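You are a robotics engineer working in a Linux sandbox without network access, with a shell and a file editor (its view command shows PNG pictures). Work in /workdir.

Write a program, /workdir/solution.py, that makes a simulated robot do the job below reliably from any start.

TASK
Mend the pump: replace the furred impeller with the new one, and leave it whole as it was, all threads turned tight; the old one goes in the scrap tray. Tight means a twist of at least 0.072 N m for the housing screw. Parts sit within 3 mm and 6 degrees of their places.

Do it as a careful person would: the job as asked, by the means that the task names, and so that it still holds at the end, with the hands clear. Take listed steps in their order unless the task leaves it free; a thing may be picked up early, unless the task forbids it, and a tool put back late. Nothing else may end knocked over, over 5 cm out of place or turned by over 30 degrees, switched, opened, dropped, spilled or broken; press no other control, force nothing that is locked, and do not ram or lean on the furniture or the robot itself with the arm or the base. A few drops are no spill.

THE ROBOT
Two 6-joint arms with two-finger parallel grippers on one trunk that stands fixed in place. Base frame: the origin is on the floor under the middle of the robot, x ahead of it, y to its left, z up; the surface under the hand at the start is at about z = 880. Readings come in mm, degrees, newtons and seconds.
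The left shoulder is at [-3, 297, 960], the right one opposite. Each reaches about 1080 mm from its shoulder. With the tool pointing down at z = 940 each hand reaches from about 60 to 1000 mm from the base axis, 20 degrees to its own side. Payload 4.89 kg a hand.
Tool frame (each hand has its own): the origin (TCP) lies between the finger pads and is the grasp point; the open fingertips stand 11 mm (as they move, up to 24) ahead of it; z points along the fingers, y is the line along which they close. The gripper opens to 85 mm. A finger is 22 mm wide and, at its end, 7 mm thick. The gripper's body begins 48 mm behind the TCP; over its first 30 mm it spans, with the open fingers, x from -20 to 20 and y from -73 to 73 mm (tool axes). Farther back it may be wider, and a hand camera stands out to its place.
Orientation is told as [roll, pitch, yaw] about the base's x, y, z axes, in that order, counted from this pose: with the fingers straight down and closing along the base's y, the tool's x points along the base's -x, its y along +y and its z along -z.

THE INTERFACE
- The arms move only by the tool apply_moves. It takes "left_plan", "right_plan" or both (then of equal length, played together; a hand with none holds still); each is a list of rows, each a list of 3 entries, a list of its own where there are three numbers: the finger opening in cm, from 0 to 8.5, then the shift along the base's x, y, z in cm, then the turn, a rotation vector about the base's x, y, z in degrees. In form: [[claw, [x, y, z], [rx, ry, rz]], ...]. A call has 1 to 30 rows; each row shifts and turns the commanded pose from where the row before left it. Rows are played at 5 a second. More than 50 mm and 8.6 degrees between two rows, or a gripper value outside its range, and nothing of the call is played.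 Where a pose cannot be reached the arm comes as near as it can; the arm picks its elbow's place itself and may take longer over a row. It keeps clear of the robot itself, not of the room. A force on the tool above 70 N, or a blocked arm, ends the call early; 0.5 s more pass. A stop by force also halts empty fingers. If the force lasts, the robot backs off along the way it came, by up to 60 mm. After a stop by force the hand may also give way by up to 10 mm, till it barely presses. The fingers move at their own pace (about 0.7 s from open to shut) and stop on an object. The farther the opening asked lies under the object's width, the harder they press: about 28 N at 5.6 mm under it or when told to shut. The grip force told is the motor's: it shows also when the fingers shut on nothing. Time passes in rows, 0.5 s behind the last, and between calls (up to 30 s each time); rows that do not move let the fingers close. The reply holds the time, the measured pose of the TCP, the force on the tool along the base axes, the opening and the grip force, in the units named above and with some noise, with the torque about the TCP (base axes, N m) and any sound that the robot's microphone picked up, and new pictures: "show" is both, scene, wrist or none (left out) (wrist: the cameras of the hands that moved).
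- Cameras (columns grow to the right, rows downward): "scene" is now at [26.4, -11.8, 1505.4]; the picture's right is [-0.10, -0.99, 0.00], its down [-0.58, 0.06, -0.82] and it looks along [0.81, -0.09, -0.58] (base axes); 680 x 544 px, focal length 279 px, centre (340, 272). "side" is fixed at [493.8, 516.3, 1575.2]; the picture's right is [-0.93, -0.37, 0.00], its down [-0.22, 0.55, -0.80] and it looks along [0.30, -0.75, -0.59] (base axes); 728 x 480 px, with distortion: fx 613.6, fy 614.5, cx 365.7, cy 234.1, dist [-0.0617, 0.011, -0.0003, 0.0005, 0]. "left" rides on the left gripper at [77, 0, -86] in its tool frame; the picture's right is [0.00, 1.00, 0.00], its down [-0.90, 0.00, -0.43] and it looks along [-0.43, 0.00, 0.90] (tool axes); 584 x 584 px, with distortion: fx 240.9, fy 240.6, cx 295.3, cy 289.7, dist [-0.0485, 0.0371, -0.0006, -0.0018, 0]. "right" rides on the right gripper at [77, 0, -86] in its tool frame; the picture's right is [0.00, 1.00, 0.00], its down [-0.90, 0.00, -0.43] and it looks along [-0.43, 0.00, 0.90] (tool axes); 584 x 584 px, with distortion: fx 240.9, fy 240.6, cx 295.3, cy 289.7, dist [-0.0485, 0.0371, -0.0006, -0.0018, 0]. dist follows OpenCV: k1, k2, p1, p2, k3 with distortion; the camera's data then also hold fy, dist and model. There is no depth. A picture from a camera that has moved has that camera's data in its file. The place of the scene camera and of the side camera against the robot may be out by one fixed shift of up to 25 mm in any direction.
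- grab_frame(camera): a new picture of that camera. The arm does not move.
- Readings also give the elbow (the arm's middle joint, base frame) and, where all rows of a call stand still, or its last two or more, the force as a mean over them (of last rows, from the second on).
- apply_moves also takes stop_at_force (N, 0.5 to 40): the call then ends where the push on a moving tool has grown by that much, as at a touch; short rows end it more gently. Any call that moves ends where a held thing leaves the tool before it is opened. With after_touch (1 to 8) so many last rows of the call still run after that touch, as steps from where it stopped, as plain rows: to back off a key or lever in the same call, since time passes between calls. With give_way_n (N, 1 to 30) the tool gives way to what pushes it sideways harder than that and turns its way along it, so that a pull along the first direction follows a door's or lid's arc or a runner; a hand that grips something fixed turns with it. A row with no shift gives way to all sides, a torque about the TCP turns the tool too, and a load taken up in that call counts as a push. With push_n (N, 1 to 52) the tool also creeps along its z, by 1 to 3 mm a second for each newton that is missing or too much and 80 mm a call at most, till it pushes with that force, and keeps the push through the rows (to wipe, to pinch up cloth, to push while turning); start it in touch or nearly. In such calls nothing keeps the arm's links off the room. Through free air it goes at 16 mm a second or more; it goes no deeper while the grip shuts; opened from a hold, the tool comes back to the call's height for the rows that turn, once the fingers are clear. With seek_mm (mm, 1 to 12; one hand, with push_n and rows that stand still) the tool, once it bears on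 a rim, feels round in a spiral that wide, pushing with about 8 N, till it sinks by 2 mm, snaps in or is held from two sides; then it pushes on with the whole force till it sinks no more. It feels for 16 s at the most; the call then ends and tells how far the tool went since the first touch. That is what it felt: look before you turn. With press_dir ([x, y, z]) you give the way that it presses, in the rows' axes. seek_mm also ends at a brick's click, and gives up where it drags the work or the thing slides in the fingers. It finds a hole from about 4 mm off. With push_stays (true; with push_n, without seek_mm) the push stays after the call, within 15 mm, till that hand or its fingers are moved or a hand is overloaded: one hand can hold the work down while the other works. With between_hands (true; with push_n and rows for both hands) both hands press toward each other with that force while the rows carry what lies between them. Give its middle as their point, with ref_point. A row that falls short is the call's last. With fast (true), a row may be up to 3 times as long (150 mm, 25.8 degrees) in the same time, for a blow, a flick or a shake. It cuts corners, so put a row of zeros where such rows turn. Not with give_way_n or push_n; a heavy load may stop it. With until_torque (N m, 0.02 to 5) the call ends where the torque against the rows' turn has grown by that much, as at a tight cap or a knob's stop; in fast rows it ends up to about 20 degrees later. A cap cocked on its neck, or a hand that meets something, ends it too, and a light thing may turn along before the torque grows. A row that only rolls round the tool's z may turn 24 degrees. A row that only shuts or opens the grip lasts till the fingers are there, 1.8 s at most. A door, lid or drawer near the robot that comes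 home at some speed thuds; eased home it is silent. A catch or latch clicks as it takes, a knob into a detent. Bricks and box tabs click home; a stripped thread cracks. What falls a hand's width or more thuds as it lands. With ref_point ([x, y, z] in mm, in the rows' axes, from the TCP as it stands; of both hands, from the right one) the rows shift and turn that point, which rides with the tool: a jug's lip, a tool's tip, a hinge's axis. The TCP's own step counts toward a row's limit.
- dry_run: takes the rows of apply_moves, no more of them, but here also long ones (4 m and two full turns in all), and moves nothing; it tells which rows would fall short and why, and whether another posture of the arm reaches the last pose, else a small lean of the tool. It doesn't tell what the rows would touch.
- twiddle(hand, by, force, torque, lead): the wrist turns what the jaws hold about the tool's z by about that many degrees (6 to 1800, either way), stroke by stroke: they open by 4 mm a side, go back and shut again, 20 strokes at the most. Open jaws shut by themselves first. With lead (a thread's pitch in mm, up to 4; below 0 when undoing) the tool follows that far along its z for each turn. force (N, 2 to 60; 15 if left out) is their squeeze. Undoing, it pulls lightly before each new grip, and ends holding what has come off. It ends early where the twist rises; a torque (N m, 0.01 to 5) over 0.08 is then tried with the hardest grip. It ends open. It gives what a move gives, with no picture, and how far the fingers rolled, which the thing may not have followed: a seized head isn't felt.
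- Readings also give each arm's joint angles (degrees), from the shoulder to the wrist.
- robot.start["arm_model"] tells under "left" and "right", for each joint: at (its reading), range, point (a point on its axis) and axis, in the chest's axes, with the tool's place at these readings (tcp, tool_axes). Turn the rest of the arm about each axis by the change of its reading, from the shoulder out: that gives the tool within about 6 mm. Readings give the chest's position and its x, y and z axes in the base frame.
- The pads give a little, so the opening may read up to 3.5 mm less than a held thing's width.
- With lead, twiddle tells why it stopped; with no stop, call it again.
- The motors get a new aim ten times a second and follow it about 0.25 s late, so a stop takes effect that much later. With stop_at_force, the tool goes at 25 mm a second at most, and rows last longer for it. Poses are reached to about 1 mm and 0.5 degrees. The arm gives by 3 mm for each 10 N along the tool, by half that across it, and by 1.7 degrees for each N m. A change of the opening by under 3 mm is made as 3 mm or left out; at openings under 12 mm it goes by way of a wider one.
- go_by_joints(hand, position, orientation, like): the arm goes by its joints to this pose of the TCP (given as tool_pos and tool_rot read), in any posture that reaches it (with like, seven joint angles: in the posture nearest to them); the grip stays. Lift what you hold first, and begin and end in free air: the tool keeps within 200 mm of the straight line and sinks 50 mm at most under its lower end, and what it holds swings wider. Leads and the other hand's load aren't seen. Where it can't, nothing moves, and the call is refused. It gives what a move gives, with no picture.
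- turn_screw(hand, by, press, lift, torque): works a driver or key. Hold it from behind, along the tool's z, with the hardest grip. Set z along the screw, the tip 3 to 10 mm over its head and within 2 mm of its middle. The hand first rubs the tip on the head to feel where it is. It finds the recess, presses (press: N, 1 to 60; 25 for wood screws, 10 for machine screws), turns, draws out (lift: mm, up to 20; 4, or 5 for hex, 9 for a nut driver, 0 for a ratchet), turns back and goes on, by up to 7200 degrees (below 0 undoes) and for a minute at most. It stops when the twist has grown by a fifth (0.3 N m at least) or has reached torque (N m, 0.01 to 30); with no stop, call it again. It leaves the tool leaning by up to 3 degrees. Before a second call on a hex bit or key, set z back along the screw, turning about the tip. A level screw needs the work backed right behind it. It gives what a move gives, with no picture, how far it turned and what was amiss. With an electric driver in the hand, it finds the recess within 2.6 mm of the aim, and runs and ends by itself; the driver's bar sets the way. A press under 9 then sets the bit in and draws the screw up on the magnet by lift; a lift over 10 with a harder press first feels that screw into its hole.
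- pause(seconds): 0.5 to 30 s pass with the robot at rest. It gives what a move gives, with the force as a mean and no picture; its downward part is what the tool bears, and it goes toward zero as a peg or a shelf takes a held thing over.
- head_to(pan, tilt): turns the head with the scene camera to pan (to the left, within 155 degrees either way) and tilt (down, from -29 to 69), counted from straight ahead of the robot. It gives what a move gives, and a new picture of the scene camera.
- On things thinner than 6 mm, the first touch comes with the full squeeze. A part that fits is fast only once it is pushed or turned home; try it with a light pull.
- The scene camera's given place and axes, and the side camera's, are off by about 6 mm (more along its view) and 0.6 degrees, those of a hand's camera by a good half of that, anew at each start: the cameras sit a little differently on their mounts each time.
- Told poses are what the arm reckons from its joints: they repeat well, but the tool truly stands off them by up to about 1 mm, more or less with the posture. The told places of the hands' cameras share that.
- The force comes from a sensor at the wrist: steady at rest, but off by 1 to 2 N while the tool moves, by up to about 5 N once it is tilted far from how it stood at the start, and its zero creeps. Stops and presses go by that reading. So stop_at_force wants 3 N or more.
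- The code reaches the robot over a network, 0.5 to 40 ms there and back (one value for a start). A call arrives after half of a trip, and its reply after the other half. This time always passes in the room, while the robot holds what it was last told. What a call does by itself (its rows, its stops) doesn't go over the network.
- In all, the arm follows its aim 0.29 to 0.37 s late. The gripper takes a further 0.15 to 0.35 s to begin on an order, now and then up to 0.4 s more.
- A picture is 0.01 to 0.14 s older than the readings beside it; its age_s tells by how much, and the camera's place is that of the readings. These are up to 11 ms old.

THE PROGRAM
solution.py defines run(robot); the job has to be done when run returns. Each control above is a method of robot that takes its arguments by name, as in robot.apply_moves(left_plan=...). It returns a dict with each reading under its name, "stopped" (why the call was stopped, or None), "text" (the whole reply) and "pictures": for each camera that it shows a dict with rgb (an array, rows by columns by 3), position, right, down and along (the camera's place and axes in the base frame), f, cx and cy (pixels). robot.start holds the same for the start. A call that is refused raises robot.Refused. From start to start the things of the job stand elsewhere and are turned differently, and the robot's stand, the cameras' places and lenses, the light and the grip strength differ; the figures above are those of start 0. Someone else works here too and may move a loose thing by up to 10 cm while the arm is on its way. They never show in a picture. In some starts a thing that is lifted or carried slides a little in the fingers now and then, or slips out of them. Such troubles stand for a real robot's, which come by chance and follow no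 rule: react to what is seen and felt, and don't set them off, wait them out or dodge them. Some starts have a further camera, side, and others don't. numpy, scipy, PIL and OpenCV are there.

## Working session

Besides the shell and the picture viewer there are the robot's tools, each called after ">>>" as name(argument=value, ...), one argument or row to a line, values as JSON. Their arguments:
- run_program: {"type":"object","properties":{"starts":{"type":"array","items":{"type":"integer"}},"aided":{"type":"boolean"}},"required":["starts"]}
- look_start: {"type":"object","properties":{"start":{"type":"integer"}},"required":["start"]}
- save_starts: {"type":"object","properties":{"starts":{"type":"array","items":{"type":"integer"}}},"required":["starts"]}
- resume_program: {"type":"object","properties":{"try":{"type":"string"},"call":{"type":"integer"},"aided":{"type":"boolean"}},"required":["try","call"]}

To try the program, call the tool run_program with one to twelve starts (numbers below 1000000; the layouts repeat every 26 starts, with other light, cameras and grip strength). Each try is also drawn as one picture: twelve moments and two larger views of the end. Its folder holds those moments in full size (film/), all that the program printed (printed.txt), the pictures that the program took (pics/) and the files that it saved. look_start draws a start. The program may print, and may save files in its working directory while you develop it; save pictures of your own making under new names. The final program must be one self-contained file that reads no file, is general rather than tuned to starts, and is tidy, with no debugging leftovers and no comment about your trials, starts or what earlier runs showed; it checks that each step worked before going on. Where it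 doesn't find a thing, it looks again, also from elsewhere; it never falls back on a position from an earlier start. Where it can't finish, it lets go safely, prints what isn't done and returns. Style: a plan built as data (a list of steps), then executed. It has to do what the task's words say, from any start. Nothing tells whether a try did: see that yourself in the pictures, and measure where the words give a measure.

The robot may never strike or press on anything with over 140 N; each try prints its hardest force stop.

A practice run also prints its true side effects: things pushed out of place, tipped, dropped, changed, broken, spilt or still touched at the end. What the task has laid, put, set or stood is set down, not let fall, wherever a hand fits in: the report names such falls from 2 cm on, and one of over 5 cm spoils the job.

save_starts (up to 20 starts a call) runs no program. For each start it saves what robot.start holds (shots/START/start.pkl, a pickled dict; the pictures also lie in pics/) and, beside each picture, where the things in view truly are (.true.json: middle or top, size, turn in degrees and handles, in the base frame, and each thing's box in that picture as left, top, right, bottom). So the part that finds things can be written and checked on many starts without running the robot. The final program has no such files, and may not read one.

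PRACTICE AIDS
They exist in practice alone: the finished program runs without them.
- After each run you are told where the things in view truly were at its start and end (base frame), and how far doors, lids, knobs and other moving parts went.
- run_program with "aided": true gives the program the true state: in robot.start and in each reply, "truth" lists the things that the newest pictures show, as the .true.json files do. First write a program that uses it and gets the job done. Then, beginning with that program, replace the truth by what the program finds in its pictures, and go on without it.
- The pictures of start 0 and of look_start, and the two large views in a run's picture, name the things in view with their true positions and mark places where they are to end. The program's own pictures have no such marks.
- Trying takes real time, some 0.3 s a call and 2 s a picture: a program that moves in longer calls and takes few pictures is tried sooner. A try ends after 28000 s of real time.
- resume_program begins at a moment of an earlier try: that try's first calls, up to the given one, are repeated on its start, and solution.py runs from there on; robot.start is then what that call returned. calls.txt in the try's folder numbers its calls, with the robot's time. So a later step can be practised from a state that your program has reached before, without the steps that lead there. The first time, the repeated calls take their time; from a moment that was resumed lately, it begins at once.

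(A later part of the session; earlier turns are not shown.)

```bash
cd /workdir; cat src/10_geom.py src/40_motion.py
```

```text
import math
from collections import Counter, namedtuple
from contextlib import contextmanager
from functools import partial
from itertools import product

import cv2
import numpy as np
from scipy.spatial.transform import Rotation

# ---------------------------------------------------------------------------
# Geometry (mm and degrees throughout)
# ---------------------------------------------------------------------------

X, Y, Z = np.eye(3)
FLAT = X + Y  # keeps the level part of a vector
DOWN = np.diag([-1.0, 1.0, -1.0])  # the tool's axes at orientation [0, 0, 0]


class Trouble(Exception):
    """A step did not work out."""


def vec(*values):
    return np.array(values, float)


def unit(v):
    return v / np.linalg.norm(v, axis=-1, keepdims=True)


def norm(v):
    return float(np.linalg.norm(v))


def turn(rotvec):
    return cv2.Rodrigues(np.radians(np.asarray(rotvec, float)))[0]


def rotvec(matrix):
    return Rotation.from_matrix(matrix).as_rotvec(degrees=True)


def swing(a, b):
    """The shortest turn that takes direction a to direction b."""
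    axis = np.cross(unit(a), unit(b))
    if norm(axis) < 1e-9:
        return np.eye(3)
    return turn(unit(axis) * angle_between(a, b))


def angle_between(a, b):
    return math.degrees(math.atan2(norm(np.cross(a, b)), a @ b))


def heading(v):
    return math.degrees(math.atan2(v[1], v[0]))


def wrap(angle, period=360.0):
    return (angle + period / 2) % period - period / 2


class Pose:
    """A rigid transform: pose @ pose composes, pose(points) maps points."""

    def __init__(self, p=(0, 0, 0), R=None):
        self.p = np.array(p, float)
        self.R = np.eye(3) if R is None else R

    def __matmul__(self, other):
        return Pose(self(other.p), self.R @ other.R)

    def __call__(self, points):
        return np.asarray(points, float) @ self.R.T + self.p

    def inverse(self):
        return Pose(-self.R.T @ self.p, self.R.T)

    def shifted(self, by):
        return Pose(self.p + by, self.R)

    def turned(self, matrix, about):
        return Pose(about + matrix @ (self.p - about), matrix @ self.R)

    def nudged(self, six):
        """Shifted and turned in its own axes."""
        return self @ Pose(six[:3], turn(six[3:]))

    @property
    def yaw(self):
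        return heading(self.R[:, 0])

    @property
    def tilt(self):
        return angle_between(self.R[:, 2], Z)


def upright(p, yaw=0.0):
    return Pose(p, turn(Z * yaw))


# ---------------------------------------------------------------------------
# The arms
# ---------------------------------------------------------------------------

OPEN, SHUT = 85.0, 0.0
SWIFT, CARRY, SLOW = 45.0, 30.0, 8.0  # mm a row
STILL = (np.zeros(3), np.zeros(3))
LEAST_ELBOW = 13.0
LEAST_WIDTH = 6.0  # of anything that is held
PADS, FINGERTIPS = 12.0, 23.0  # ahead of the TCP, when nearly shut


def pointing(direction, yaw):
    """Tool axes: turned by yaw while pointing down, then swung to the direction."""
    return swing(-Z, direction) @ turn(Z * yaw) @ DOWN


def leaning(yaw, lean):
    """Tool axes that point down and, by lean, toward yaw; the fingers close level."""
    return turn(Z * yaw) @ turn(-Y * lean) @ DOWN


def by_its_ends(held):
    return abs(held.R[1, 2]) > 0.7


def on_end(held):
    return abs(held.R[2, 2]) > 0.8


def between_pads(held):
    """A held thing's pose in the tool's frame, with its axis brought midway between the pads."""
    axis, flat = held.R[:, 2], vec(1, 0, 1)
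    return held if by_its_ends(held) else Pose(held.p * flat, swing(axis, axis * flat) @ held.R)


def slid(held, across, outward, swivel):
    """A held thing's pose in the tool's frame after it has slid between the pads."""
    return Pose(vec(across, 0, PADS + outward), turn(Y * swivel)) @ Pose(-Z * PADS) @ held


class Bumped(Trouble):
    """A hand has met something in what was taken for free air."""


class Slid(Trouble):
    """A held thing has moved too far in the fingers to work with."""


class ScrewAmiss(Trouble):
    """A screw still holds where it should be free, or is missing from its hole."""


class Arm:
    """The arm's joints, to tell beforehand what it reaches."""

    def __init__(self, model, chest):
        self.at = np.array(model["at"], float)
        self.limits = np.array(model["range"], float).T
        self.points = chest(model["point"])
        self.axes = np.array(model["axis"], float) @ chest.R.T
        self.tool = chest @ Pose(model["tcp"], np.array(model["tool_axes"], float).T)

    def solve(self, goal):
        """Joint angles for a pose of the tool, or None."""
        angles = self.at.copy()
        for _ in range(50):
            link, points, axes = Pose(), [], []
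            for point, axis, change in zip(self.points, self.axes, angles - self.at):
                points.append(link(point))
                axes.append(link.R @ axis)
                link = link @ Pose().turned(turn(axis * change), point)
            tool = link @ self.tool
            miss = np.r_[goal.p - tool.p, 300 * np.radians(rotvec(goal.R @ tool.R.T))]
            if norm(miss) < 0.3:
                return angles
            slopes = np.vstack([np.cross(axes, tool.p - points).T, 300 * np.array(axes).T])
            step = np.degrees(slopes.T @ np.linalg.solve(slopes @ slopes.T + 100 * np.eye(6), miss))
            angles += step * min(1.0, 20 / np.abs(step).max())
            angles[6] = wrap(angles[6])
            angles[:6] = np.clip(angles, *self.limits)[:6]
        return None

    def reaches(self, *goals, spare=0.0):
        solutions = map(self.solve, goals)
        return all(angles is not None and angles[3] > LEAST_ELBOW + spare for angles in solutions)

    def bearing(self, point):
        """The direction in which the arm reaches out to a point."""
        return heading(point - self.points[0])

    def drawn_in(self, pose):
        """The pose, shifted toward the shoulder as far as it takes to reach it."""
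        inward = -turn(Z * self.bearing(pose.p)) @ X
        for distance in range(0, 400, 5):
            if self.reaches(pose.shifted(distance * inward)):
                return pose.shifted(distance * inward)
        raise Trouble("a place is out of the arm's reach")


def gripper(readings, name):
    """The pose and the opening of a gripper."""
    axes = Rotation.from_euler("xyz", readings[f"{name}_tool_rot"], degrees=True).as_matrix() @ DOWN
    return Pose(readings[f"{name}_tool_pos"], axes), float(readings[f"{name}_opening"])


class Hand:
    """One gripper: what it is told, what it reads and what its camera sees."""

    def __init__(self, robot, name, readings):
        self.robot, self.name, self.readings = robot, name, readings
        chest = Pose(readings["chest position"], np.array(readings["chest axes"], float).T)
        self.arm = Arm(readings["arm_model"][name], chest)
        self.side = 1 if name == "left" else -1
        self.aim = self.pose
        self.claw = min(OPEN, self.opening)
        self.mount = np.zeros(6)  # how its camera sits off the told place
        self.load = self.held = None  # the thing that it holds, and that thing's pose in the tool's frame

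    def read(self, what):
        return np.array(self.readings[f"{self.name}_{what}"], float)

    @property
    def pose(self):
        return gripper(self.readings, self.name)[0]

    @property
    def opening(self):
        return gripper(self.readings, self.name)[1]

    @property
    def force(self):
        return self.read("wrist_force")

    @property
    def twist(self):
        """The torque against a roll about the tool's z axis."""
        return float(-self.read("wrist_torque") @ self.pose.R[:, 2])

    @property
    def wrist(self):
        return float(self.read("joint angles")[6])

    def yaw_of(self, pose):
        """The pose's yaw, counted so that the wrist gets there without passing its end."""
        bearing = self.arm.bearing(pose.p)
        return bearing + wrap(heading(-(swing(pose.R[:, 2], -Z) @ pose.R)[:, 0]) - bearing)

    def steps_to(self, start, goal, pace):
        """Rows (shift, turn) of a straight way."""
        yaws = self.yaw_of(start), self.yaw_of(goal)
        angle = math.hypot(angle_between(start.R[:, 2], goal.R[:, 2]), yaws[1] - yaws[0])
        count = max(1, math.ceil(norm(goal.p - start.p) / pace), math.ceil(angle / min(8.0, pace / 3)))
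        while True:
            axes = [pointing(start.R[:, 2] * (1 - t) + goal.R[:, 2] * t, yaws[0] * (1 - t) + yaws[1] * t)
                    for t in np.linspace(0, 1, count + 1)]
            turns = [rotvec(b @ a.T) for a, b in zip(axes, axes[1:])]
            if max(map(norm, turns)) < 8.5:
                return [((goal.p - start.p) / count, by) for by in turns]
            count += 1

    def check_load(self, gone=False):
        if self.load and (gone or self.opening < LEAST_WIDTH):
            lost, self.load = self.load, None
            lost.fall(self.pose @ self.held)
            raise Trouble(f"the {lost.name} has slipped out of the {self.name} hand")

    def play(self, steps, **options):
        """Play rows, rounded to tenths so that no error adds up; gives why they were stopped, or None."""
        self.check_load()
        rows = np.diff(np.round(np.cumsum(steps, axis=0), 1), axis=0, prepend=0)
        for first in range(0, len(rows), 30):
            plan = []
            for shift, by in rows[first:first + 30]:
                plan.append([self.claw / 10, (shift / 10).tolist(), by.tolist()])
                self.aim = Pose(self.aim.p + shift, turn(by) @ self.aim.R)
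            extra = {key: value for key, value in options.items() if first + 30 >= len(rows) or key != "show"}
            self.readings.update(self.robot.apply_moves(**{f"{self.name}_plan": plan}, **extra))
            if self.readings["stopped"]:
                self.aim = self.pose
                log('   STOP', self.name, self.readings['t'], self.readings['stopped'][:150])  #D
            self.check_load("left the tool" in str(self.readings["stopped"]))
            if self.readings["stopped"]:
                return self.readings["stopped"]
        return None

    def way(self, goals, pace):
        starts = (self.aim,) + tuple(goals)
        return [step for start, goal in zip(starts, goals) for step in self.steps_to(start, goal, pace)]

    def move(self, *goals, pace=SWIFT, claw=None, rest=0, **options):
        """Go through the poses in free air."""
        self.claw = self.claw if claw is None else claw
        stopped = self.play(self.way(goals, pace) + [STILL] * rest, **options)
        if stopped:
            raise Bumped(f"the {self.name} hand was stopped on its way: {stopped}")
        if norm(self.pose.p - self.aim.p) > 6:
            self.aim = self.pose
            raise Trouble(f"the {self.name} hand fell short of its goal")

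    def settle(self, goal, pace=CARRY):
        """Go to a pose and take out what the arm is left off it."""
        self.move(goal, pace=pace, rest=2)
        for _ in range(2):
            if norm(self.pose.p - goal.p) < 0.4 and norm(rotvec(self.pose.R @ goal.R.T)) < 0.15:
                break
            self.aim = self.pose
            self.move(goal, rest=2)
        self.aim = self.pose

    def sink_to(self, level):
        """Go down in short steps; tells whether the tool has got to that level without catching on anything."""
        force = self.force
        for _ in range(30):
            if self.play([(-0.7 * Z, np.zeros(3)), STILL, STILL]):
                raise Trouble(f"the {self.name} hand was stopped in a short step")
            log('      sink', self.pose.p - level * Z, self.force - force)  #D
            if self.pose.p[2] < level or self.force[2] - force[2] > 1.6:
                break
        return self.pose.p[2] < level

    def ease_down(self, seat, top, bottom, gap):
        """Lower the load gently, between two heights over its seat.
        Where it catches, try again a little aside, yielding to the push and the twist that were felt."""
        for k in range(16):
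            rise = seat.p[2] + top - self.aim.p[2]
            if rise > 0.5:
                self.move(self.aim.shifted(Z * rise), pace=3.0)
            self.settle(seat.shifted(Z * top + turn(Z * 137.5 * k) @ X * gap * math.sqrt(k)), pace=SLOW)
            force, torque = self.force, self.read("wrist_torque")
            through = self.sink_to(seat.p[2] + bottom)
            push, twist = self.force - force, self.read("wrist_torque") - torque
            log('      ease', k, through, self.pose.p - seat.p, push, twist)  #D
            if through:
                return
            if self.pose.p[2] - seat.p[2] > (top + bottom) / 2:
                seat = Pose(seat.p + 0.15 * push * FLAT, turn(Z * np.clip(5 * twist[2], -0.6, 0.6)) @ seat.R)
        raise Trouble(f"the {self.load.name} does not go down on its seat")

    def feel(self, shift, force=5.0, pace=4.0):
        """Move till the tool meets something; tells whether it did."""
        start = self.aim
        if not self.play(self.way([start.shifted(shift)], pace), stop_at_force=force):
            return False
        self.aim = start.shifted(unit(shift) * ((self.pose.p - start.p) @ unit(shift)))
        return True

    def draw_up(self, height):
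        """Lift what is gripped, without forcing it; tells whether it has come free."""
        start = self.aim
        if all(self.feel(start.p + Z * height - self.aim.p, force, 3.0) for force in (4.5, 6.0)):
            self.move(start, pace=SLOW)
            return False
        return True

    def about(self, point, steps, **options):
        """Play rows that shift and turn a point that is fixed in the tool's frame."""
        goal = self.aim(point) + sum(shift for shift, _ in steps)
        stopped = self.play(steps, ref_point=[float(v) for v in self.aim.R @ point], **options)
        if not stopped:
            self.aim = self.aim.shifted(goal - self.aim(point))
        return stopped

    def take_up(self, thing, pose):
        self.load, self.held = thing, between_pads(self.pose.inverse() @ pose)

    def shut(self):
        self.claw = SHUT
        self.play([STILL])
        self.play([STILL])
        st(self, 'grip')  #D
        return self.opening

    def grip(self, width):
        """Shut the fingers on something about that wide."""
        if abs(self.shut() - width) > 4.0:
            raise Trouble(f"the {self.name} hand has not got hold")

    def release(self, claw):
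        self.load, self.claw = None, claw
        self.play([STILL])
        if self.opening < claw - 6:
            self.play([STILL] * 3)

    def look(self, *goals, pace=SWIFT, claw=None):
        """Go through the poses, come to rest and take a picture."""
        self.move(*goals, pace=pace, claw=claw, rest=2 if goals else 1, show="wrist")
        return self.view()

    def view(self):
        save(self)  #D
        return View(self.readings["pictures"][self.name], self.pose.p, self.mount,
                    [gripper(self.readings, name) for name in ("left", "right")])

    def sight_load(self, view, slip):
        """The load's pose in the tool's frame as the hand's own camera shows it, and how well that fits."""
        pads, guess = Pose(Z * PADS), slid(self.held, *slip)
        start = view.pose.inverse() @ self.pose

        def held(x):
            return pads.nudged(x) @ pads.inverse() @ guess

        shape = self.load.shape_in_hand(view, self.pose @ guess)
        x, (share,) = fit([(view, shape, lambda x: start @ held(x))], self.load.slide, self.load.reaches)
        return between_pads(held(x)), share - 0.01 * slip[1]

    def follow_load(self, view):
        """Take note if a picture shows that the load has slid in the fingers."""
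        load = self.load
        for slips in load.slips:
            seen, share = max((self.sight_load(view, slip) for slip in slips), key=lambda found: found[1])
            jump = np.linalg.norm(seen(load.outline) - self.held(load.outline), axis=1).max()
            log('      in hand', load.name, 'jump', jump, seen(Z * load.height) - self.held(Z * load.height), seen.p - self.held.p, (self.held.inverse() @ seen).yaw, 'pad', seen(Z * 61)[0], share)  #D
            if share > load.seen_in_grip:
                self.held = seen if jump > load.least_slide else self.held
                return
        raise Slid(f"the {load.name} has moved in the fingers")


def backed(pose, distance):
    return pose.shifted(-distance * pose.R[:, 2])


def sighting(target, distance, axes, pixel_down=-0.15):
    """The tool's pose from which its camera sees the target a little over the picture's middle."""
    way = axes @ CAMERA.R @ unit(vec(0, pixel_down, 1))
    return Pose(target - distance * way - axes @ CAMERA.p, axes)
```

```bash
cd /workdir; cat src/50_bench.py src/65_loose.py
```

```text
# ---------------------------------------------------------------------------
# The bench: where things are, and ways between them
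# ---------------------------------------------------------------------------

SIDES = (1, -1)  # left and right
HEADROOM = 14.0
MARGINS = (8.0, 4.0, 0.0)  # round the hand: the widest that can be had is kept
FENCE = 150.0  # the hands keep before this line behind the pump, unless a thing has fallen there
# Looks for a thing: how far round its last place to search, from how far, at what yaw, and how far aside.
SEARCHES = ((110, 230, 45, 0), (110, 230, -45, 0), (260, 400, 0, 0), (110, 230, 0, 0), (260, 400, 50, 0),
            (260, 400, -50, 0), (260, 400, 0, 250), (260, 400, 0, -250))


def fits_in(tool, width, claw, obstacles, margin):
    """Whether a hand at that pose keeps clear of the obstacles as it shuts from claw to width."""
    points = tool.inverse()(obstacles)
    near_camera = np.linalg.norm(points - CAMERA.p, axis=-1) < 26 + margin
    return not (in_gripper(points, claw, margin) | in_gripper(points, width, margin) | near_camera).any()


def rough_mount(views):
    """How a hand's camera is shifted on its mount, from where it sees the open fingers."""
    best = (0.0, np.zeros(6))
    for shift in product(range(-8, 9, 4), range(-8, 9, 4), (-5, 5)):
        start = vec(*shift, 0, 0, 0)
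        x, shares = fit([(view, fingers_shape, lambda x: CAMERA.nudged(start + x).inverse()) for view in views],
                        vec(5, 5, 5, 0, 0, 0), (12, 9, 7, 5, 3, 2))
        best = max(best, (np.mean(shares), start + x), key=lambda found: found[0])
    return best[1]


class Bench:
    """The main hand does the work; the helper passes the screwdriver and holds it meanwhile."""

    def __init__(self, robot):
        self.robot = robot
        self.readings = dict(robot.start)
        self.left, self.right = (Hand(robot, name, self.readings) for name in ("left", "right"))
        self.main, self.helper = self.right, self.left
        self.board = self.pump = None
        self.overview = []  # pictures of the whole board
        self.headroom = HEADROOM
        self.housing = Housing()
        self.strainer = SmallPart("strainer", strainer_shape, STRAINER, 45, 27)
        self.old = Impeller("furred impeller", ANY, (0.0, 0.495))
        self.new = Impeller("new impeller", LIGHT, (0.485, 0.72))
        self.tray = Tray()
        self.driver = Driver()
        self.screws = {side: Screw() for side in SIDES}

    def other(self, hand):
        return self.left if hand is self.right else self.right

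    def hand_on(self, side):
        return self.left if side > 0 else self.right

    def standing(self):
        things = (self.housing, self.strainer, self.old, self.new, self.tray, self.driver)
        return [thing for thing in things if thing.pose and thing not in (self.left.load, self.right.load)]

    def obstacles(self, but):
        """Points on the motor, on the board's fixtures, on the things that stand about, and on the fence."""
        motor = [rectangle(*FLANGE_HALF, z, gap=6.0)[:, :3] for z in (0, -15, -30, -45)] + [np.array(PINS)]
        behind = max(FENCE, self.board.inverse()(but.hull())[:, 0].max() + 40)
        fence = [line((behind + z / 4, -300, z), (behind + z / 4, 300, z), X, gap=15.0)[:, :3]
                 for z in range(0, 200, 20)]
        fixtures = [rectangle(*half, 0.0)[:, :3] + middle for middle, half in FIXTURES]
        points = [self.pump(np.vstack(motor)), self.board(np.vstack(fence + fixtures))]
        points += [thing.hull() for thing in self.standing()
                   if thing is not but and (not isinstance(but, Part) or norm((thing.pose.p - self.pump.p)[:2]) > 10)]
        return np.vstack(points)

    def clear_height(self, hand):
        """The height of the TCP at which the hand passes over everything, even with a part hanging by its top."""
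        tops = [thing.hull()[:, 2].max() for thing in self.standing()]
        top = max(tops + [self.board.p[2] + PLATE_TOP + SHAFT_TOP])
        return top + self.headroom + FINGERTIPS + (hand.load.height if isinstance(hand.load, Part) else 0)

    def way_over(self, hand, goal, height=None):
        """Poses that lead the hand up, across and down to a goal."""
        height = height or self.clear_height(hand)
        return [hand.arm.drawn_in(pose.shifted(Z * (height - pose.p[2])))
                for pose in (hand.aim, goal) if pose.p[2] < height - 1] + [goal]

    def park(self, hand):
        place = Pose((610, 370 * hand.side, 1170), DOWN)
        if norm(hand.aim.p - place.p) > 3:
            hand.move(*self.way_over(hand, place) if self.board else [place], pace=CARRY if hand.load else SWIFT)

    def look_at(self, hand, target, distance, yaw):
        """A picture from above; yaw counts from the direction in which the arm reaches out."""
        lean = 30 if target[2] > self.pump.p[2] + INLET_TOP else 0
        pose = sighting(target, distance, leaning(hand.arm.bearing(target) + yaw, lean))
        pose.p[2] = max(pose.p[2], self.clear_height(hand))
        return hand.look(*self.way_over(hand, hand.arm.drawn_in(pose)), claw=None if hand.load else OPEN)

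    def find_board(self):
        """Find the board roughly with the head's camera, and choose the main hand."""
        self.park(self.left)
        self.park(self.right)
        for pan, tilt in ((0, 40), (30, 40), (-30, 40), (0, 55), (0, 28)):
            view = View(self.robot.head_to(pan=pan, tilt=tilt)["pictures"]["scene"])
            ahead = view.pose.R[:, 2]
            middle = view.pose.p + ahead * (TABLE_TOP + BOARD_THICK - view.pose.p[2]) / ahead[2]
            guess = scan(view, board_shape, Pose(middle), yaws(4, 44), 400, 10.0)[0]
            board, share = fit_pose([view], board_shape, guess, vec(20, 20, 20, 1, 1, 5))
            log('board', board.p, board.yaw, share)  #D
            if share > 0.6:
                self.board = upright((*board.p[:2], middle[2]), board.yaw)
                self.housing.pose = self.pump = self.board.shifted(Z * PLATE_TOP)
                self.main, self.helper = (self.right, self.left) if board.p[1] < 5 else (self.left, self.right)
                return
        raise Trouble("the pump's board is not in sight")

    def calibrate(self, hand):
        """Find how the hand's camera sits, from its own fingers, the board and the housing."""
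        self.park(self.other(hand))
        hand.mount = np.zeros(6)
        views = [self.look_at(hand, self.board(Z * 60), 340, 0)]
        guess = scan(views[0], board_shape, self.board, yaws(1.5, 7), 80, 4.0)[0]
        views += [self.look_at(hand, guess(Z * 60), 260, yaw * hand.side) for yaw in (-60, 60)]
        rough, terms = rough_mount(views), []
        views[1].pose = views[1].told.nudged(rough)
        housing = scan(views[1], housing_shape, guess.shifted(Z * PLATE_TOP), [np.eye(3)], 120, 3.0)[0]
        guess = housing.shifted(-Z * PLATE_TOP)
        for view in views:
            def board_seen(x, view=view):
                return view.told.nudged(rough + x[:6]).inverse() @ guess.nudged(x[6:12])
            terms += [(view, board_shape, board_seen),
                      (view, housing_shape, lambda x, seen=board_seen: seen(x) @ Pose(Z * PLATE_TOP).nudged(x[12:])),
                      (view, fingers_shape, lambda x: CAMERA.nudged(rough + x[:6]).inverse())]
        x, shares = fit(terms, [4, 4, 4, 0.4, 0.4, 0.4, 10, 10, 10, 0.1, 0.1, 5, 2, 2, 0, 0, 0, 2],
                        (16, 12, 9, 7, 5, 4, 3, 2, 1.5, 1.5))
        log('calib', hand.name, guess.p - self.board.p, rough, x, np.array(shares))  #D
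        board = guess.nudged(x[6:12])
        self.board = upright(board.p, board.yaw)
        if np.reshape(shares, (3, 3)).mean(axis=0).min() < SEEN:
            raise Trouble(f"the {hand.name} camera does not see the pump on its board")
        hand.mount = rough + x[:6]
        self.housing.pose = self.pump = self.board @ Pose(Z * PLATE_TOP).nudged(x[12:])
        self.overview = views
        for view in views:
            view.pose = view.told.nudged(hand.mount)

    def note_places(self):
        """Find the loose things in the pictures of the whole board; a closer look follows before each is used."""
        self.strainer.pose = self.old.pose = self.pump
        for thing, side in ((self.new, -1), (self.driver, -1), (self.tray, 1)):
            place = self.board(vec(-10, 150 * side, 0))
            pose, share = max((thing.detect(view, place, 130) for view in self.overview), key=lambda found: found[1])
            thing.pose = pose if share >= SEEN else Pose(place, thing.lying)
            log('noted', thing.name, pose.p - self.board.p, pose.yaw, share)  #D

    def locate(self, thing, hand):
        """Find a thing, first where it was and then farther afield; gives a picture with it near the middle."""
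        for span, distance, yaw, aside in SEARCHES:
            for _ in range(2):
                place, target = thing.pose.p, thing.pose(thing.middle)
                if span > 200:
                    place = target = self.board(vec(-50, target[1] - self.board.p[1] + aside, -BOARD_THICK / 2))
                view = self.look_at(hand, target, distance, yaw * -hand.side)
                pose, share = thing.fit([view], thing.pose, thing.spread)
                if share < 0.65:
                    pose, share = thing.detect(view, place, span)
                if share < SEEN and isinstance(thing, Part):
                    pose, share = thing.detect(view, self.pump.p, 50)
                if share < SEEN:
                    break
                thing.pose = pose
                if distance < 300 and norm(pose(thing.middle) - target) < 30:
                    return view
                span, distance = SEARCHES[0][:2]
        raise Trouble(f"the {thing.name} is not to be found")

    def confirm(self, thing, views):
        """Fix a thing's pose from pictures taken from different sides."""
        spread = np.where(thing.spread > 0, 6.0, 0)
        pose, share = thing.fit(views, thing.pose, spread)
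        if share < 0.8 * SEEN:
            pose, _ = fit_pose(views, thing.boldest, thing.pose, 3 * spread, (24, 18, 14, 10, 8, 6, 4, 3))
            pose, share = thing.fit(views, pose, spread)
        if share < 0.8 * SEEN:
            raise Trouble(f"the {thing.name} is no longer where it was seen")
        floors = self.board.p[2] + vec(-BOARD_THICK, 0, PLATE_TOP)
        floor = floors[np.argmin(np.abs(floors - pose.p[2]))]
        if pose.tilt < 3 and abs(floor - pose.p[2]) < 4:
            pose, _ = thing.fit(views, upright((*pose.p[:2], floor), pose.yaw), LEVEL)
        thing.pose = pose

    def free_place(self, thing, hand, aside):
        """A bare spot on the table before the board, about that far to the left of the pump."""
        front, half = BOARD_MIDDLE[0] - BOARD_HALF[0], np.array(thing.footprint) + 5
        wanted = vec(front - half[0] - 10, aside, -BOARD_THICK)
        grid = np.stack(np.broadcast_arrays(np.arange(front - 200, front, 2.0)[:, None],
                                            np.arange(-270, 270, 2.0)[None, :], -BOARD_THICK), -1)
        target = self.board(wanted)
        for yaw in (0, 30, -30):
            view = self.look_at(hand, target, 380, self.board.yaw - hand.arm.bearing(target) + yaw)
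            pixels = view.pixels(self.board(grid))
            picture = np.log(np.maximum(view.colours(pixels), 0) + 20)
            rough = cv2.morphologyEx(picture, cv2.MORPH_GRADIENT, np.ones((3, 3))).max(axis=2) > 0.16
            off = picture - np.median(picture[-40:].reshape(-1, 3), axis=0)
            bare = ~rough & (np.abs(off.mean(axis=2)) < 0.6) & (np.ptp(off, axis=2) < 0.2) & view.inside(pixels)
            for screw in self.screws.values():
                if screw.pose:
                    bare &= np.linalg.norm(self.board(grid) - screw.pose(screw.middle), axis=-1) > 18
            room = cv2.erode(bare.astype(np.uint8), np.ones(np.ceil(half).astype(int)), borderValue=0) > 0
            cv2.imwrite(f"free{_n[0]}.png", np.vstack([view.colours(pixels)[..., ::-1], np.dstack([bare * 255, room * 255, rough * 255])]).clip(0, 255).astype(np.uint8))  #D
            spots = grid[room]
            if len(spots):
                spot = spots[np.argmin(np.linalg.norm(spots - wanted, axis=1))]
                log('place', thing.name, spot)  #D
                return upright(self.board(spot), self.pump.yaw)
        raise Trouble(f"there is no free place for the {thing.name}")


# ---------------------------------------------------------------------------
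# The loose screws. The hand on each side grips the head with the edges of its pads.
# ---------------------------------------------------------------------------

HEAD_WIDTH, SCREW_LENGTH = 9.0, 16.0
ROOM = 11.0  # by which the fingers open wider than a screw
HEAD_IN_HAND = vec(-5.5, 0, 20)
PAD_SPOTS = ((0, 0, 20), (0, 7, 20), (0, -7, 20), (35, 8, 21), (-35, -8, 21))  # the hand's lean; x and z of the head
# Grips on a lying screw: the hand's turn against it, its lean, where the head lies in the hand, and the width.
# Only the first serves to put it in; the others serve to shift it to where that one has room.
Grip = namedtuple("Grip", "yaw lean head width")
SCREW_GRIPS = (Grip(0, 0, HEAD_IN_HAND, HEAD_WIDTH),
               *(Grip(yaw, lean, vec(x, 0, z), HEAD_WIDTH) for lean, x, z in PAD_SPOTS for yaw in (0, 180)),
               *(Grip(90 * s, lean, vec(x, 6 * s, z), SCREW_LENGTH) for lean, x, z in PAD_SPOTS for s in (1, -1)))
SIDE_YAW = 80.0  # of a hand that reaches in from the side: at a right angle, its wrist would hang low
SCREW_ASIDE = 150.0  # how far to each side they are laid on the table
SCREW_SEARCH = ((0, 120), (-130, 60), (-100, 220), (70, 60), (-130, -60), (0, -120))  # places round the pump


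class Sorting(Screwing):
    def way_beside(self, hand, goal):
        """Poses that lead the hand to a goal, low down if it keeps to its own side of the pump."""
        aside = min((pose.p - self.pump.p)[1] * hand.side for pose in (hand.aim, goal))
        return self.way_over(hand, goal, self.pump.p[2] + 44 if aside > 75 else None)

    def off_pump(self, hand, tool):
        """A pose of the hand over its hole, drawn back and tipped to hold the screw over the open board."""
        return Pose(tool.p + self.pump.R @ vec(-45, 50 * hand.side, 0), turn(tool.R[:, 1] * -40) @ tool.R)

    def near_hole(self, hand, held):
        """Reach in from the side to near the hand's hole, and see where that is.
        Gives the pose at which a screw so held stands upright there, with its tip level with the motor's face."""
        axes = leaning(SIDE_YAW * hand.side, -angle_between(held.R[:, 2], -Z))
        seat = Pose(self.pump(SCREWS[0] * hand.side) - axes @ held(Screw.tip), axes)
        over = seat.shifted(Z * 20)
        near = self.off_pump(hand, over) if hand.load else over.shifted(self.pump.R @ Y * 15 * hand.side)
        view = hand.look(*self.way_beside(hand, near), pace=20 if hand.load else SWIFT)
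        pump, share = fit_pose([view], housing_shape, self.pump, vec(2, 2, 2, 0, 0, 0))
        log('      hole', self.pump(SCREWS[0] * hand.side), 'level fit', fit_pose([view], housing_shape, self.pump, vec(2, 2, 0, 0, 0, 0))[0].p - self.pump.p)  #D
        log('      pump', pump.p - self.pump.p, share); tr(self.readings, 'housing screw'); log('      mid', (hand.pose @ held)(-6 * Z))  #D
        return seat.shifted((pump.p - self.pump.p) * FLAT * (share > SEEN))

    def grip_in_hole(self, hand):
        """Grip the screw that stands in the hand's hole; tells whether there is one."""
        held = Pose(HEAD_IN_HAND, leaning(0, -Screw.tilt).T)
        hand.claw = HEAD_WIDTH + ROOM
        seat = self.near_hole(hand, held)
        hand.settle(seat.shifted(6 * Z), pace=SLOW)
        if hand.feel(-7 * Z, 3, 1.5) and hand.pose.p[2] > seat.p[2] + 1:
            raise Trouble("the fingers met something on their way to the screw")
        screw = self.screws[hand.side]
        screw.pose = hand.pose @ held
        if abs(hand.shut() - HEAD_WIDTH) < 2.5:
            hand.take_up(screw, screw.pose)
        return hand.load is screw

    def leave_hole(self, hand):
        hand.release(HEAD_WIDTH + ROOM)
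        hand.move(backed(hand.aim, 30), pace=SLOW)

    def draw_out(self, hand):
        """Lift the held screw out of its hole and away from the housing."""
        if not hand.draw_up(20):
            self.leave_hole(hand)
            self.strokes_to_go[hand.side] = THREAD_STROKES // 3
            raise ScrewAmiss("the screw does not come out")
        st(hand, 'drawn')  #D
        if norm((hand.pose(hand.held.p) - self.pump(SCREWS[0] * hand.side))[:2]) < 15:
            hand.move(self.off_pump(hand, hand.aim), pace=20)

    def lay_screw(self, hand):
        """Lay the held screw on its side, on its place on the table."""
        screw = hand.load
        axes = leaning(0 if by_its_ends(hand.held) else SIDE_YAW * hand.side, -62 if on_end(hand.held) else 0)
        down = Pose(screw.place + Z * HEAD_WIDTH / 2 - axes @ hand.held.p, axes)
        hand.move(*self.way_beside(hand, down.shifted(8 * Z)), pace=20, rest=2)
        if not hand.feel(-13 * Z, 3, 1.0):
            raise Trouble("the screw has not met the table")
        st(hand, 'laid'); log('      left', hand.pose.p - down.p)  #D
        screw.pose = hand.pose @ hand.held
        hand.release(hand.opening + ROOM)
        hand.move(backed(hand.aim, 30), pace=SLOW)
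        tr(self.robot.grab_frame(camera='scene'), 'housing screw'); log('      mid', screw.pose(-6 * Z))  #D

    def take_out(self, side):
        """Draw an undone screw out and lay it on the table, lest it fall from the housing."""
        hand, screw = self.hand_on(side), self.screws[side]
        self.make_free(hand)
        if not hand.load:
            screw.place = self.free_place(screw, hand, SCREW_ASIDE * side).p
            if not self.grip_in_hole(hand):
                return self.leave_hole(hand)
            self.draw_out(hand)
        self.lay_screw(hand)

    def has_room(self, hand, tool, width=HEAD_WIDTH):
        """Whether the hand can come down to that pose, near its screw."""
        obstacles = self.obstacles(self.screws[hand.side])
        return all(fits_in(backed(tool, rise), width, width + ROOM, obstacles, 2.0) for rise in (0, 30, 60)) \
            and abs(hand.yaw_of(tool) - hand.arm.bearing(tool.p)) < 130 and hand.arm.reaches(tool, backed(tool, 30)) \
            and norm((tool.p - self.other(hand).aim.p)[:2]) > 200

    def screws_seen(self, hand, view, place, span):
        """Poses of what may be screws on the board or the table, the likeliest first."""
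        screw, found = self.screws[hand.side], []
        for floor in (0, -BOARD_THICK):
            for pose, share in screw.sightings(view, vec(*place[:2], self.board.p[2] + floor), span):
                on_board = np.all(np.abs(self.board.inverse()(pose.p) - BOARD_MIDDLE)[:2] < BOARD_HALF)
                hidden = within(PUMP, self.board.inverse()(np.linspace(pose.p, view.pose.p, 50))).any()
                if share > SEEN and on_board == (floor == 0) and not hidden:
                    log('      speck', floor, pose.p, heading(pose.R[:, 2]), round(pose.tilt), share)  #D
                    found.append((pose, share))
        return [pose for pose, _ in sorted(found, key=lambda each: -each[1])]

    def screw_guesses(self, hand, first):
        """Poses of what looks like a screw, round a first place and then all round the pump."""
        for place in [first] + [self.board(vec(x, y * hand.side, 0)) for x, y in SCREW_SEARCH]:
            yield from self.screws_seen(hand, self.look_at(hand, place, 240, 0), place, 140)[:5]

    def close_in(self, hand, guess):
        """Look at what may be a screw from right over it; gives its pose, or None."""
        self.screws[hand.side].pose, bearing = guess, hand.arm.bearing(guess.p)
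        grip_yaw = wrap(heading(-guess.R[:, 2]) - bearing)
        for height, yaw in product((42, 80, 160), sorted(range(-135, 136, 45), key=lambda yaw: abs(yaw - grip_yaw))):
            axes = leaning(bearing + yaw, 0)
            tool = Pose(guess(Screw.middle) + height * Z - axes @ (CAMERA.p * FLAT), axes)
            if self.has_room(hand, tool):
                view = hand.look(*self.way_over(hand, tool), claw=HEAD_WIDTH + ROOM)
                return next(iter(self.screws_seen(hand, view, guess.p, 40)), None)
        return None

    def choose_screw_grip(self, hand, pose):
        """The first grip on a screw that has room, and the tool's pose for it; or None."""
        for grip in SCREW_GRIPS:
            axes = leaning(heading(-pose.R[:, 2]) + grip.yaw, grip.lean)
            tool = Pose(pose.p - axes @ grip.head, axes)
            if self.has_room(hand, tool, grip.width):
                log('      room', grip)  #D
                return grip, tool
        return None

    def pick_screw(self, hand, guess):
        """Pick up what may be a screw; tells whether it is held."""
        screw, pose = self.screws[hand.side], self.close_in(hand, guess)
        tr(self.readings, 'housing screw'); log('      mid', pose and pose(-6 * Z))  #D
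        choice = pose and self.choose_screw_grip(hand, pose)
        if not choice:
            return False
        grip, tool = choice
        hand.move(*self.way_beside(hand, backed(tool, 30)), claw=grip.width + ROOM)
        hand.settle(backed(tool, 10), pace=SLOW)
        hand.feel(tool.p - hand.aim.p, 4, 2.0)
        if abs(hand.shut() - grip.width) < 3:
            hand.take_up(screw, pose)
        else:
            hand.release(grip.width + ROOM)
        hand.move(backed(hand.aim, 30), pace=SLOW)
        if hand.load and (grip is not SCREW_GRIPS[0] or on_end(hand.held)):
            raise Slid("the screw must be laid down and gripped anew")
        return hand.load is screw

    def insert(self, hand):
        """Stand the held screw in its hole. The flange's top is felt first, so that the depth tells
        whether the tip has found the thread, whose mouth is narrower than the hole in the flange."""
        seat = self.near_hole(hand, hand.held)
        hand.move(seat.shifted(vec(7, 0, 20)), pace=20)
        hand.move(seat.shifted(vec(7, 0, FLANGE_THICK + 3)), pace=SLOW, rest=2)
        if hand.sink_to(seat.p[2] + FLANGE_THICK - 3):
            raise Slid("the screw's tip has not met the flange")
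        log('      flange', hand.pose.p[2] - FLANGE_THICK - seat.p[2])  #D
        seat.p[2] = hand.pose.p[2] - FLANGE_THICK
        hand.ease_down(seat, FLANGE_THICK + 1.8, FLANGE_THICK - 2.2, 0.8)
        seat.p[:2] = hand.pose.p[:2]
        hand.ease_down(seat, 1.8, -0.9, 0.6)
        hand.sink_to(seat.p[2] - 1.6)
        st(hand, 'inserted'); log('      tip', hand.pose(hand.held(Screw.tip)), hand.pose.p[2] - seat.p[2])  #D

    def put_in(self, side):
        """Stand a screw in its hole in the housing, unless it is there already."""
        hand, last = self.hand_on(side), self.screws[side].pose
        self.make_free(hand)
        if not hand.load and not self.pick_screw(hand, last):
            in_hole = self.grip_in_hole(hand)
            self.leave_hole(hand)
            if in_hole:
                return
            if not any(self.pick_screw(hand, guess) for guess in self.screw_guesses(hand, last.p)):
                raise Trouble("the screw is not to be found")
        self.insert(hand)
        self.leave_hole(hand)
        tr(self.robot.grab_frame(camera='scene'), 'housing screw')  #D
```

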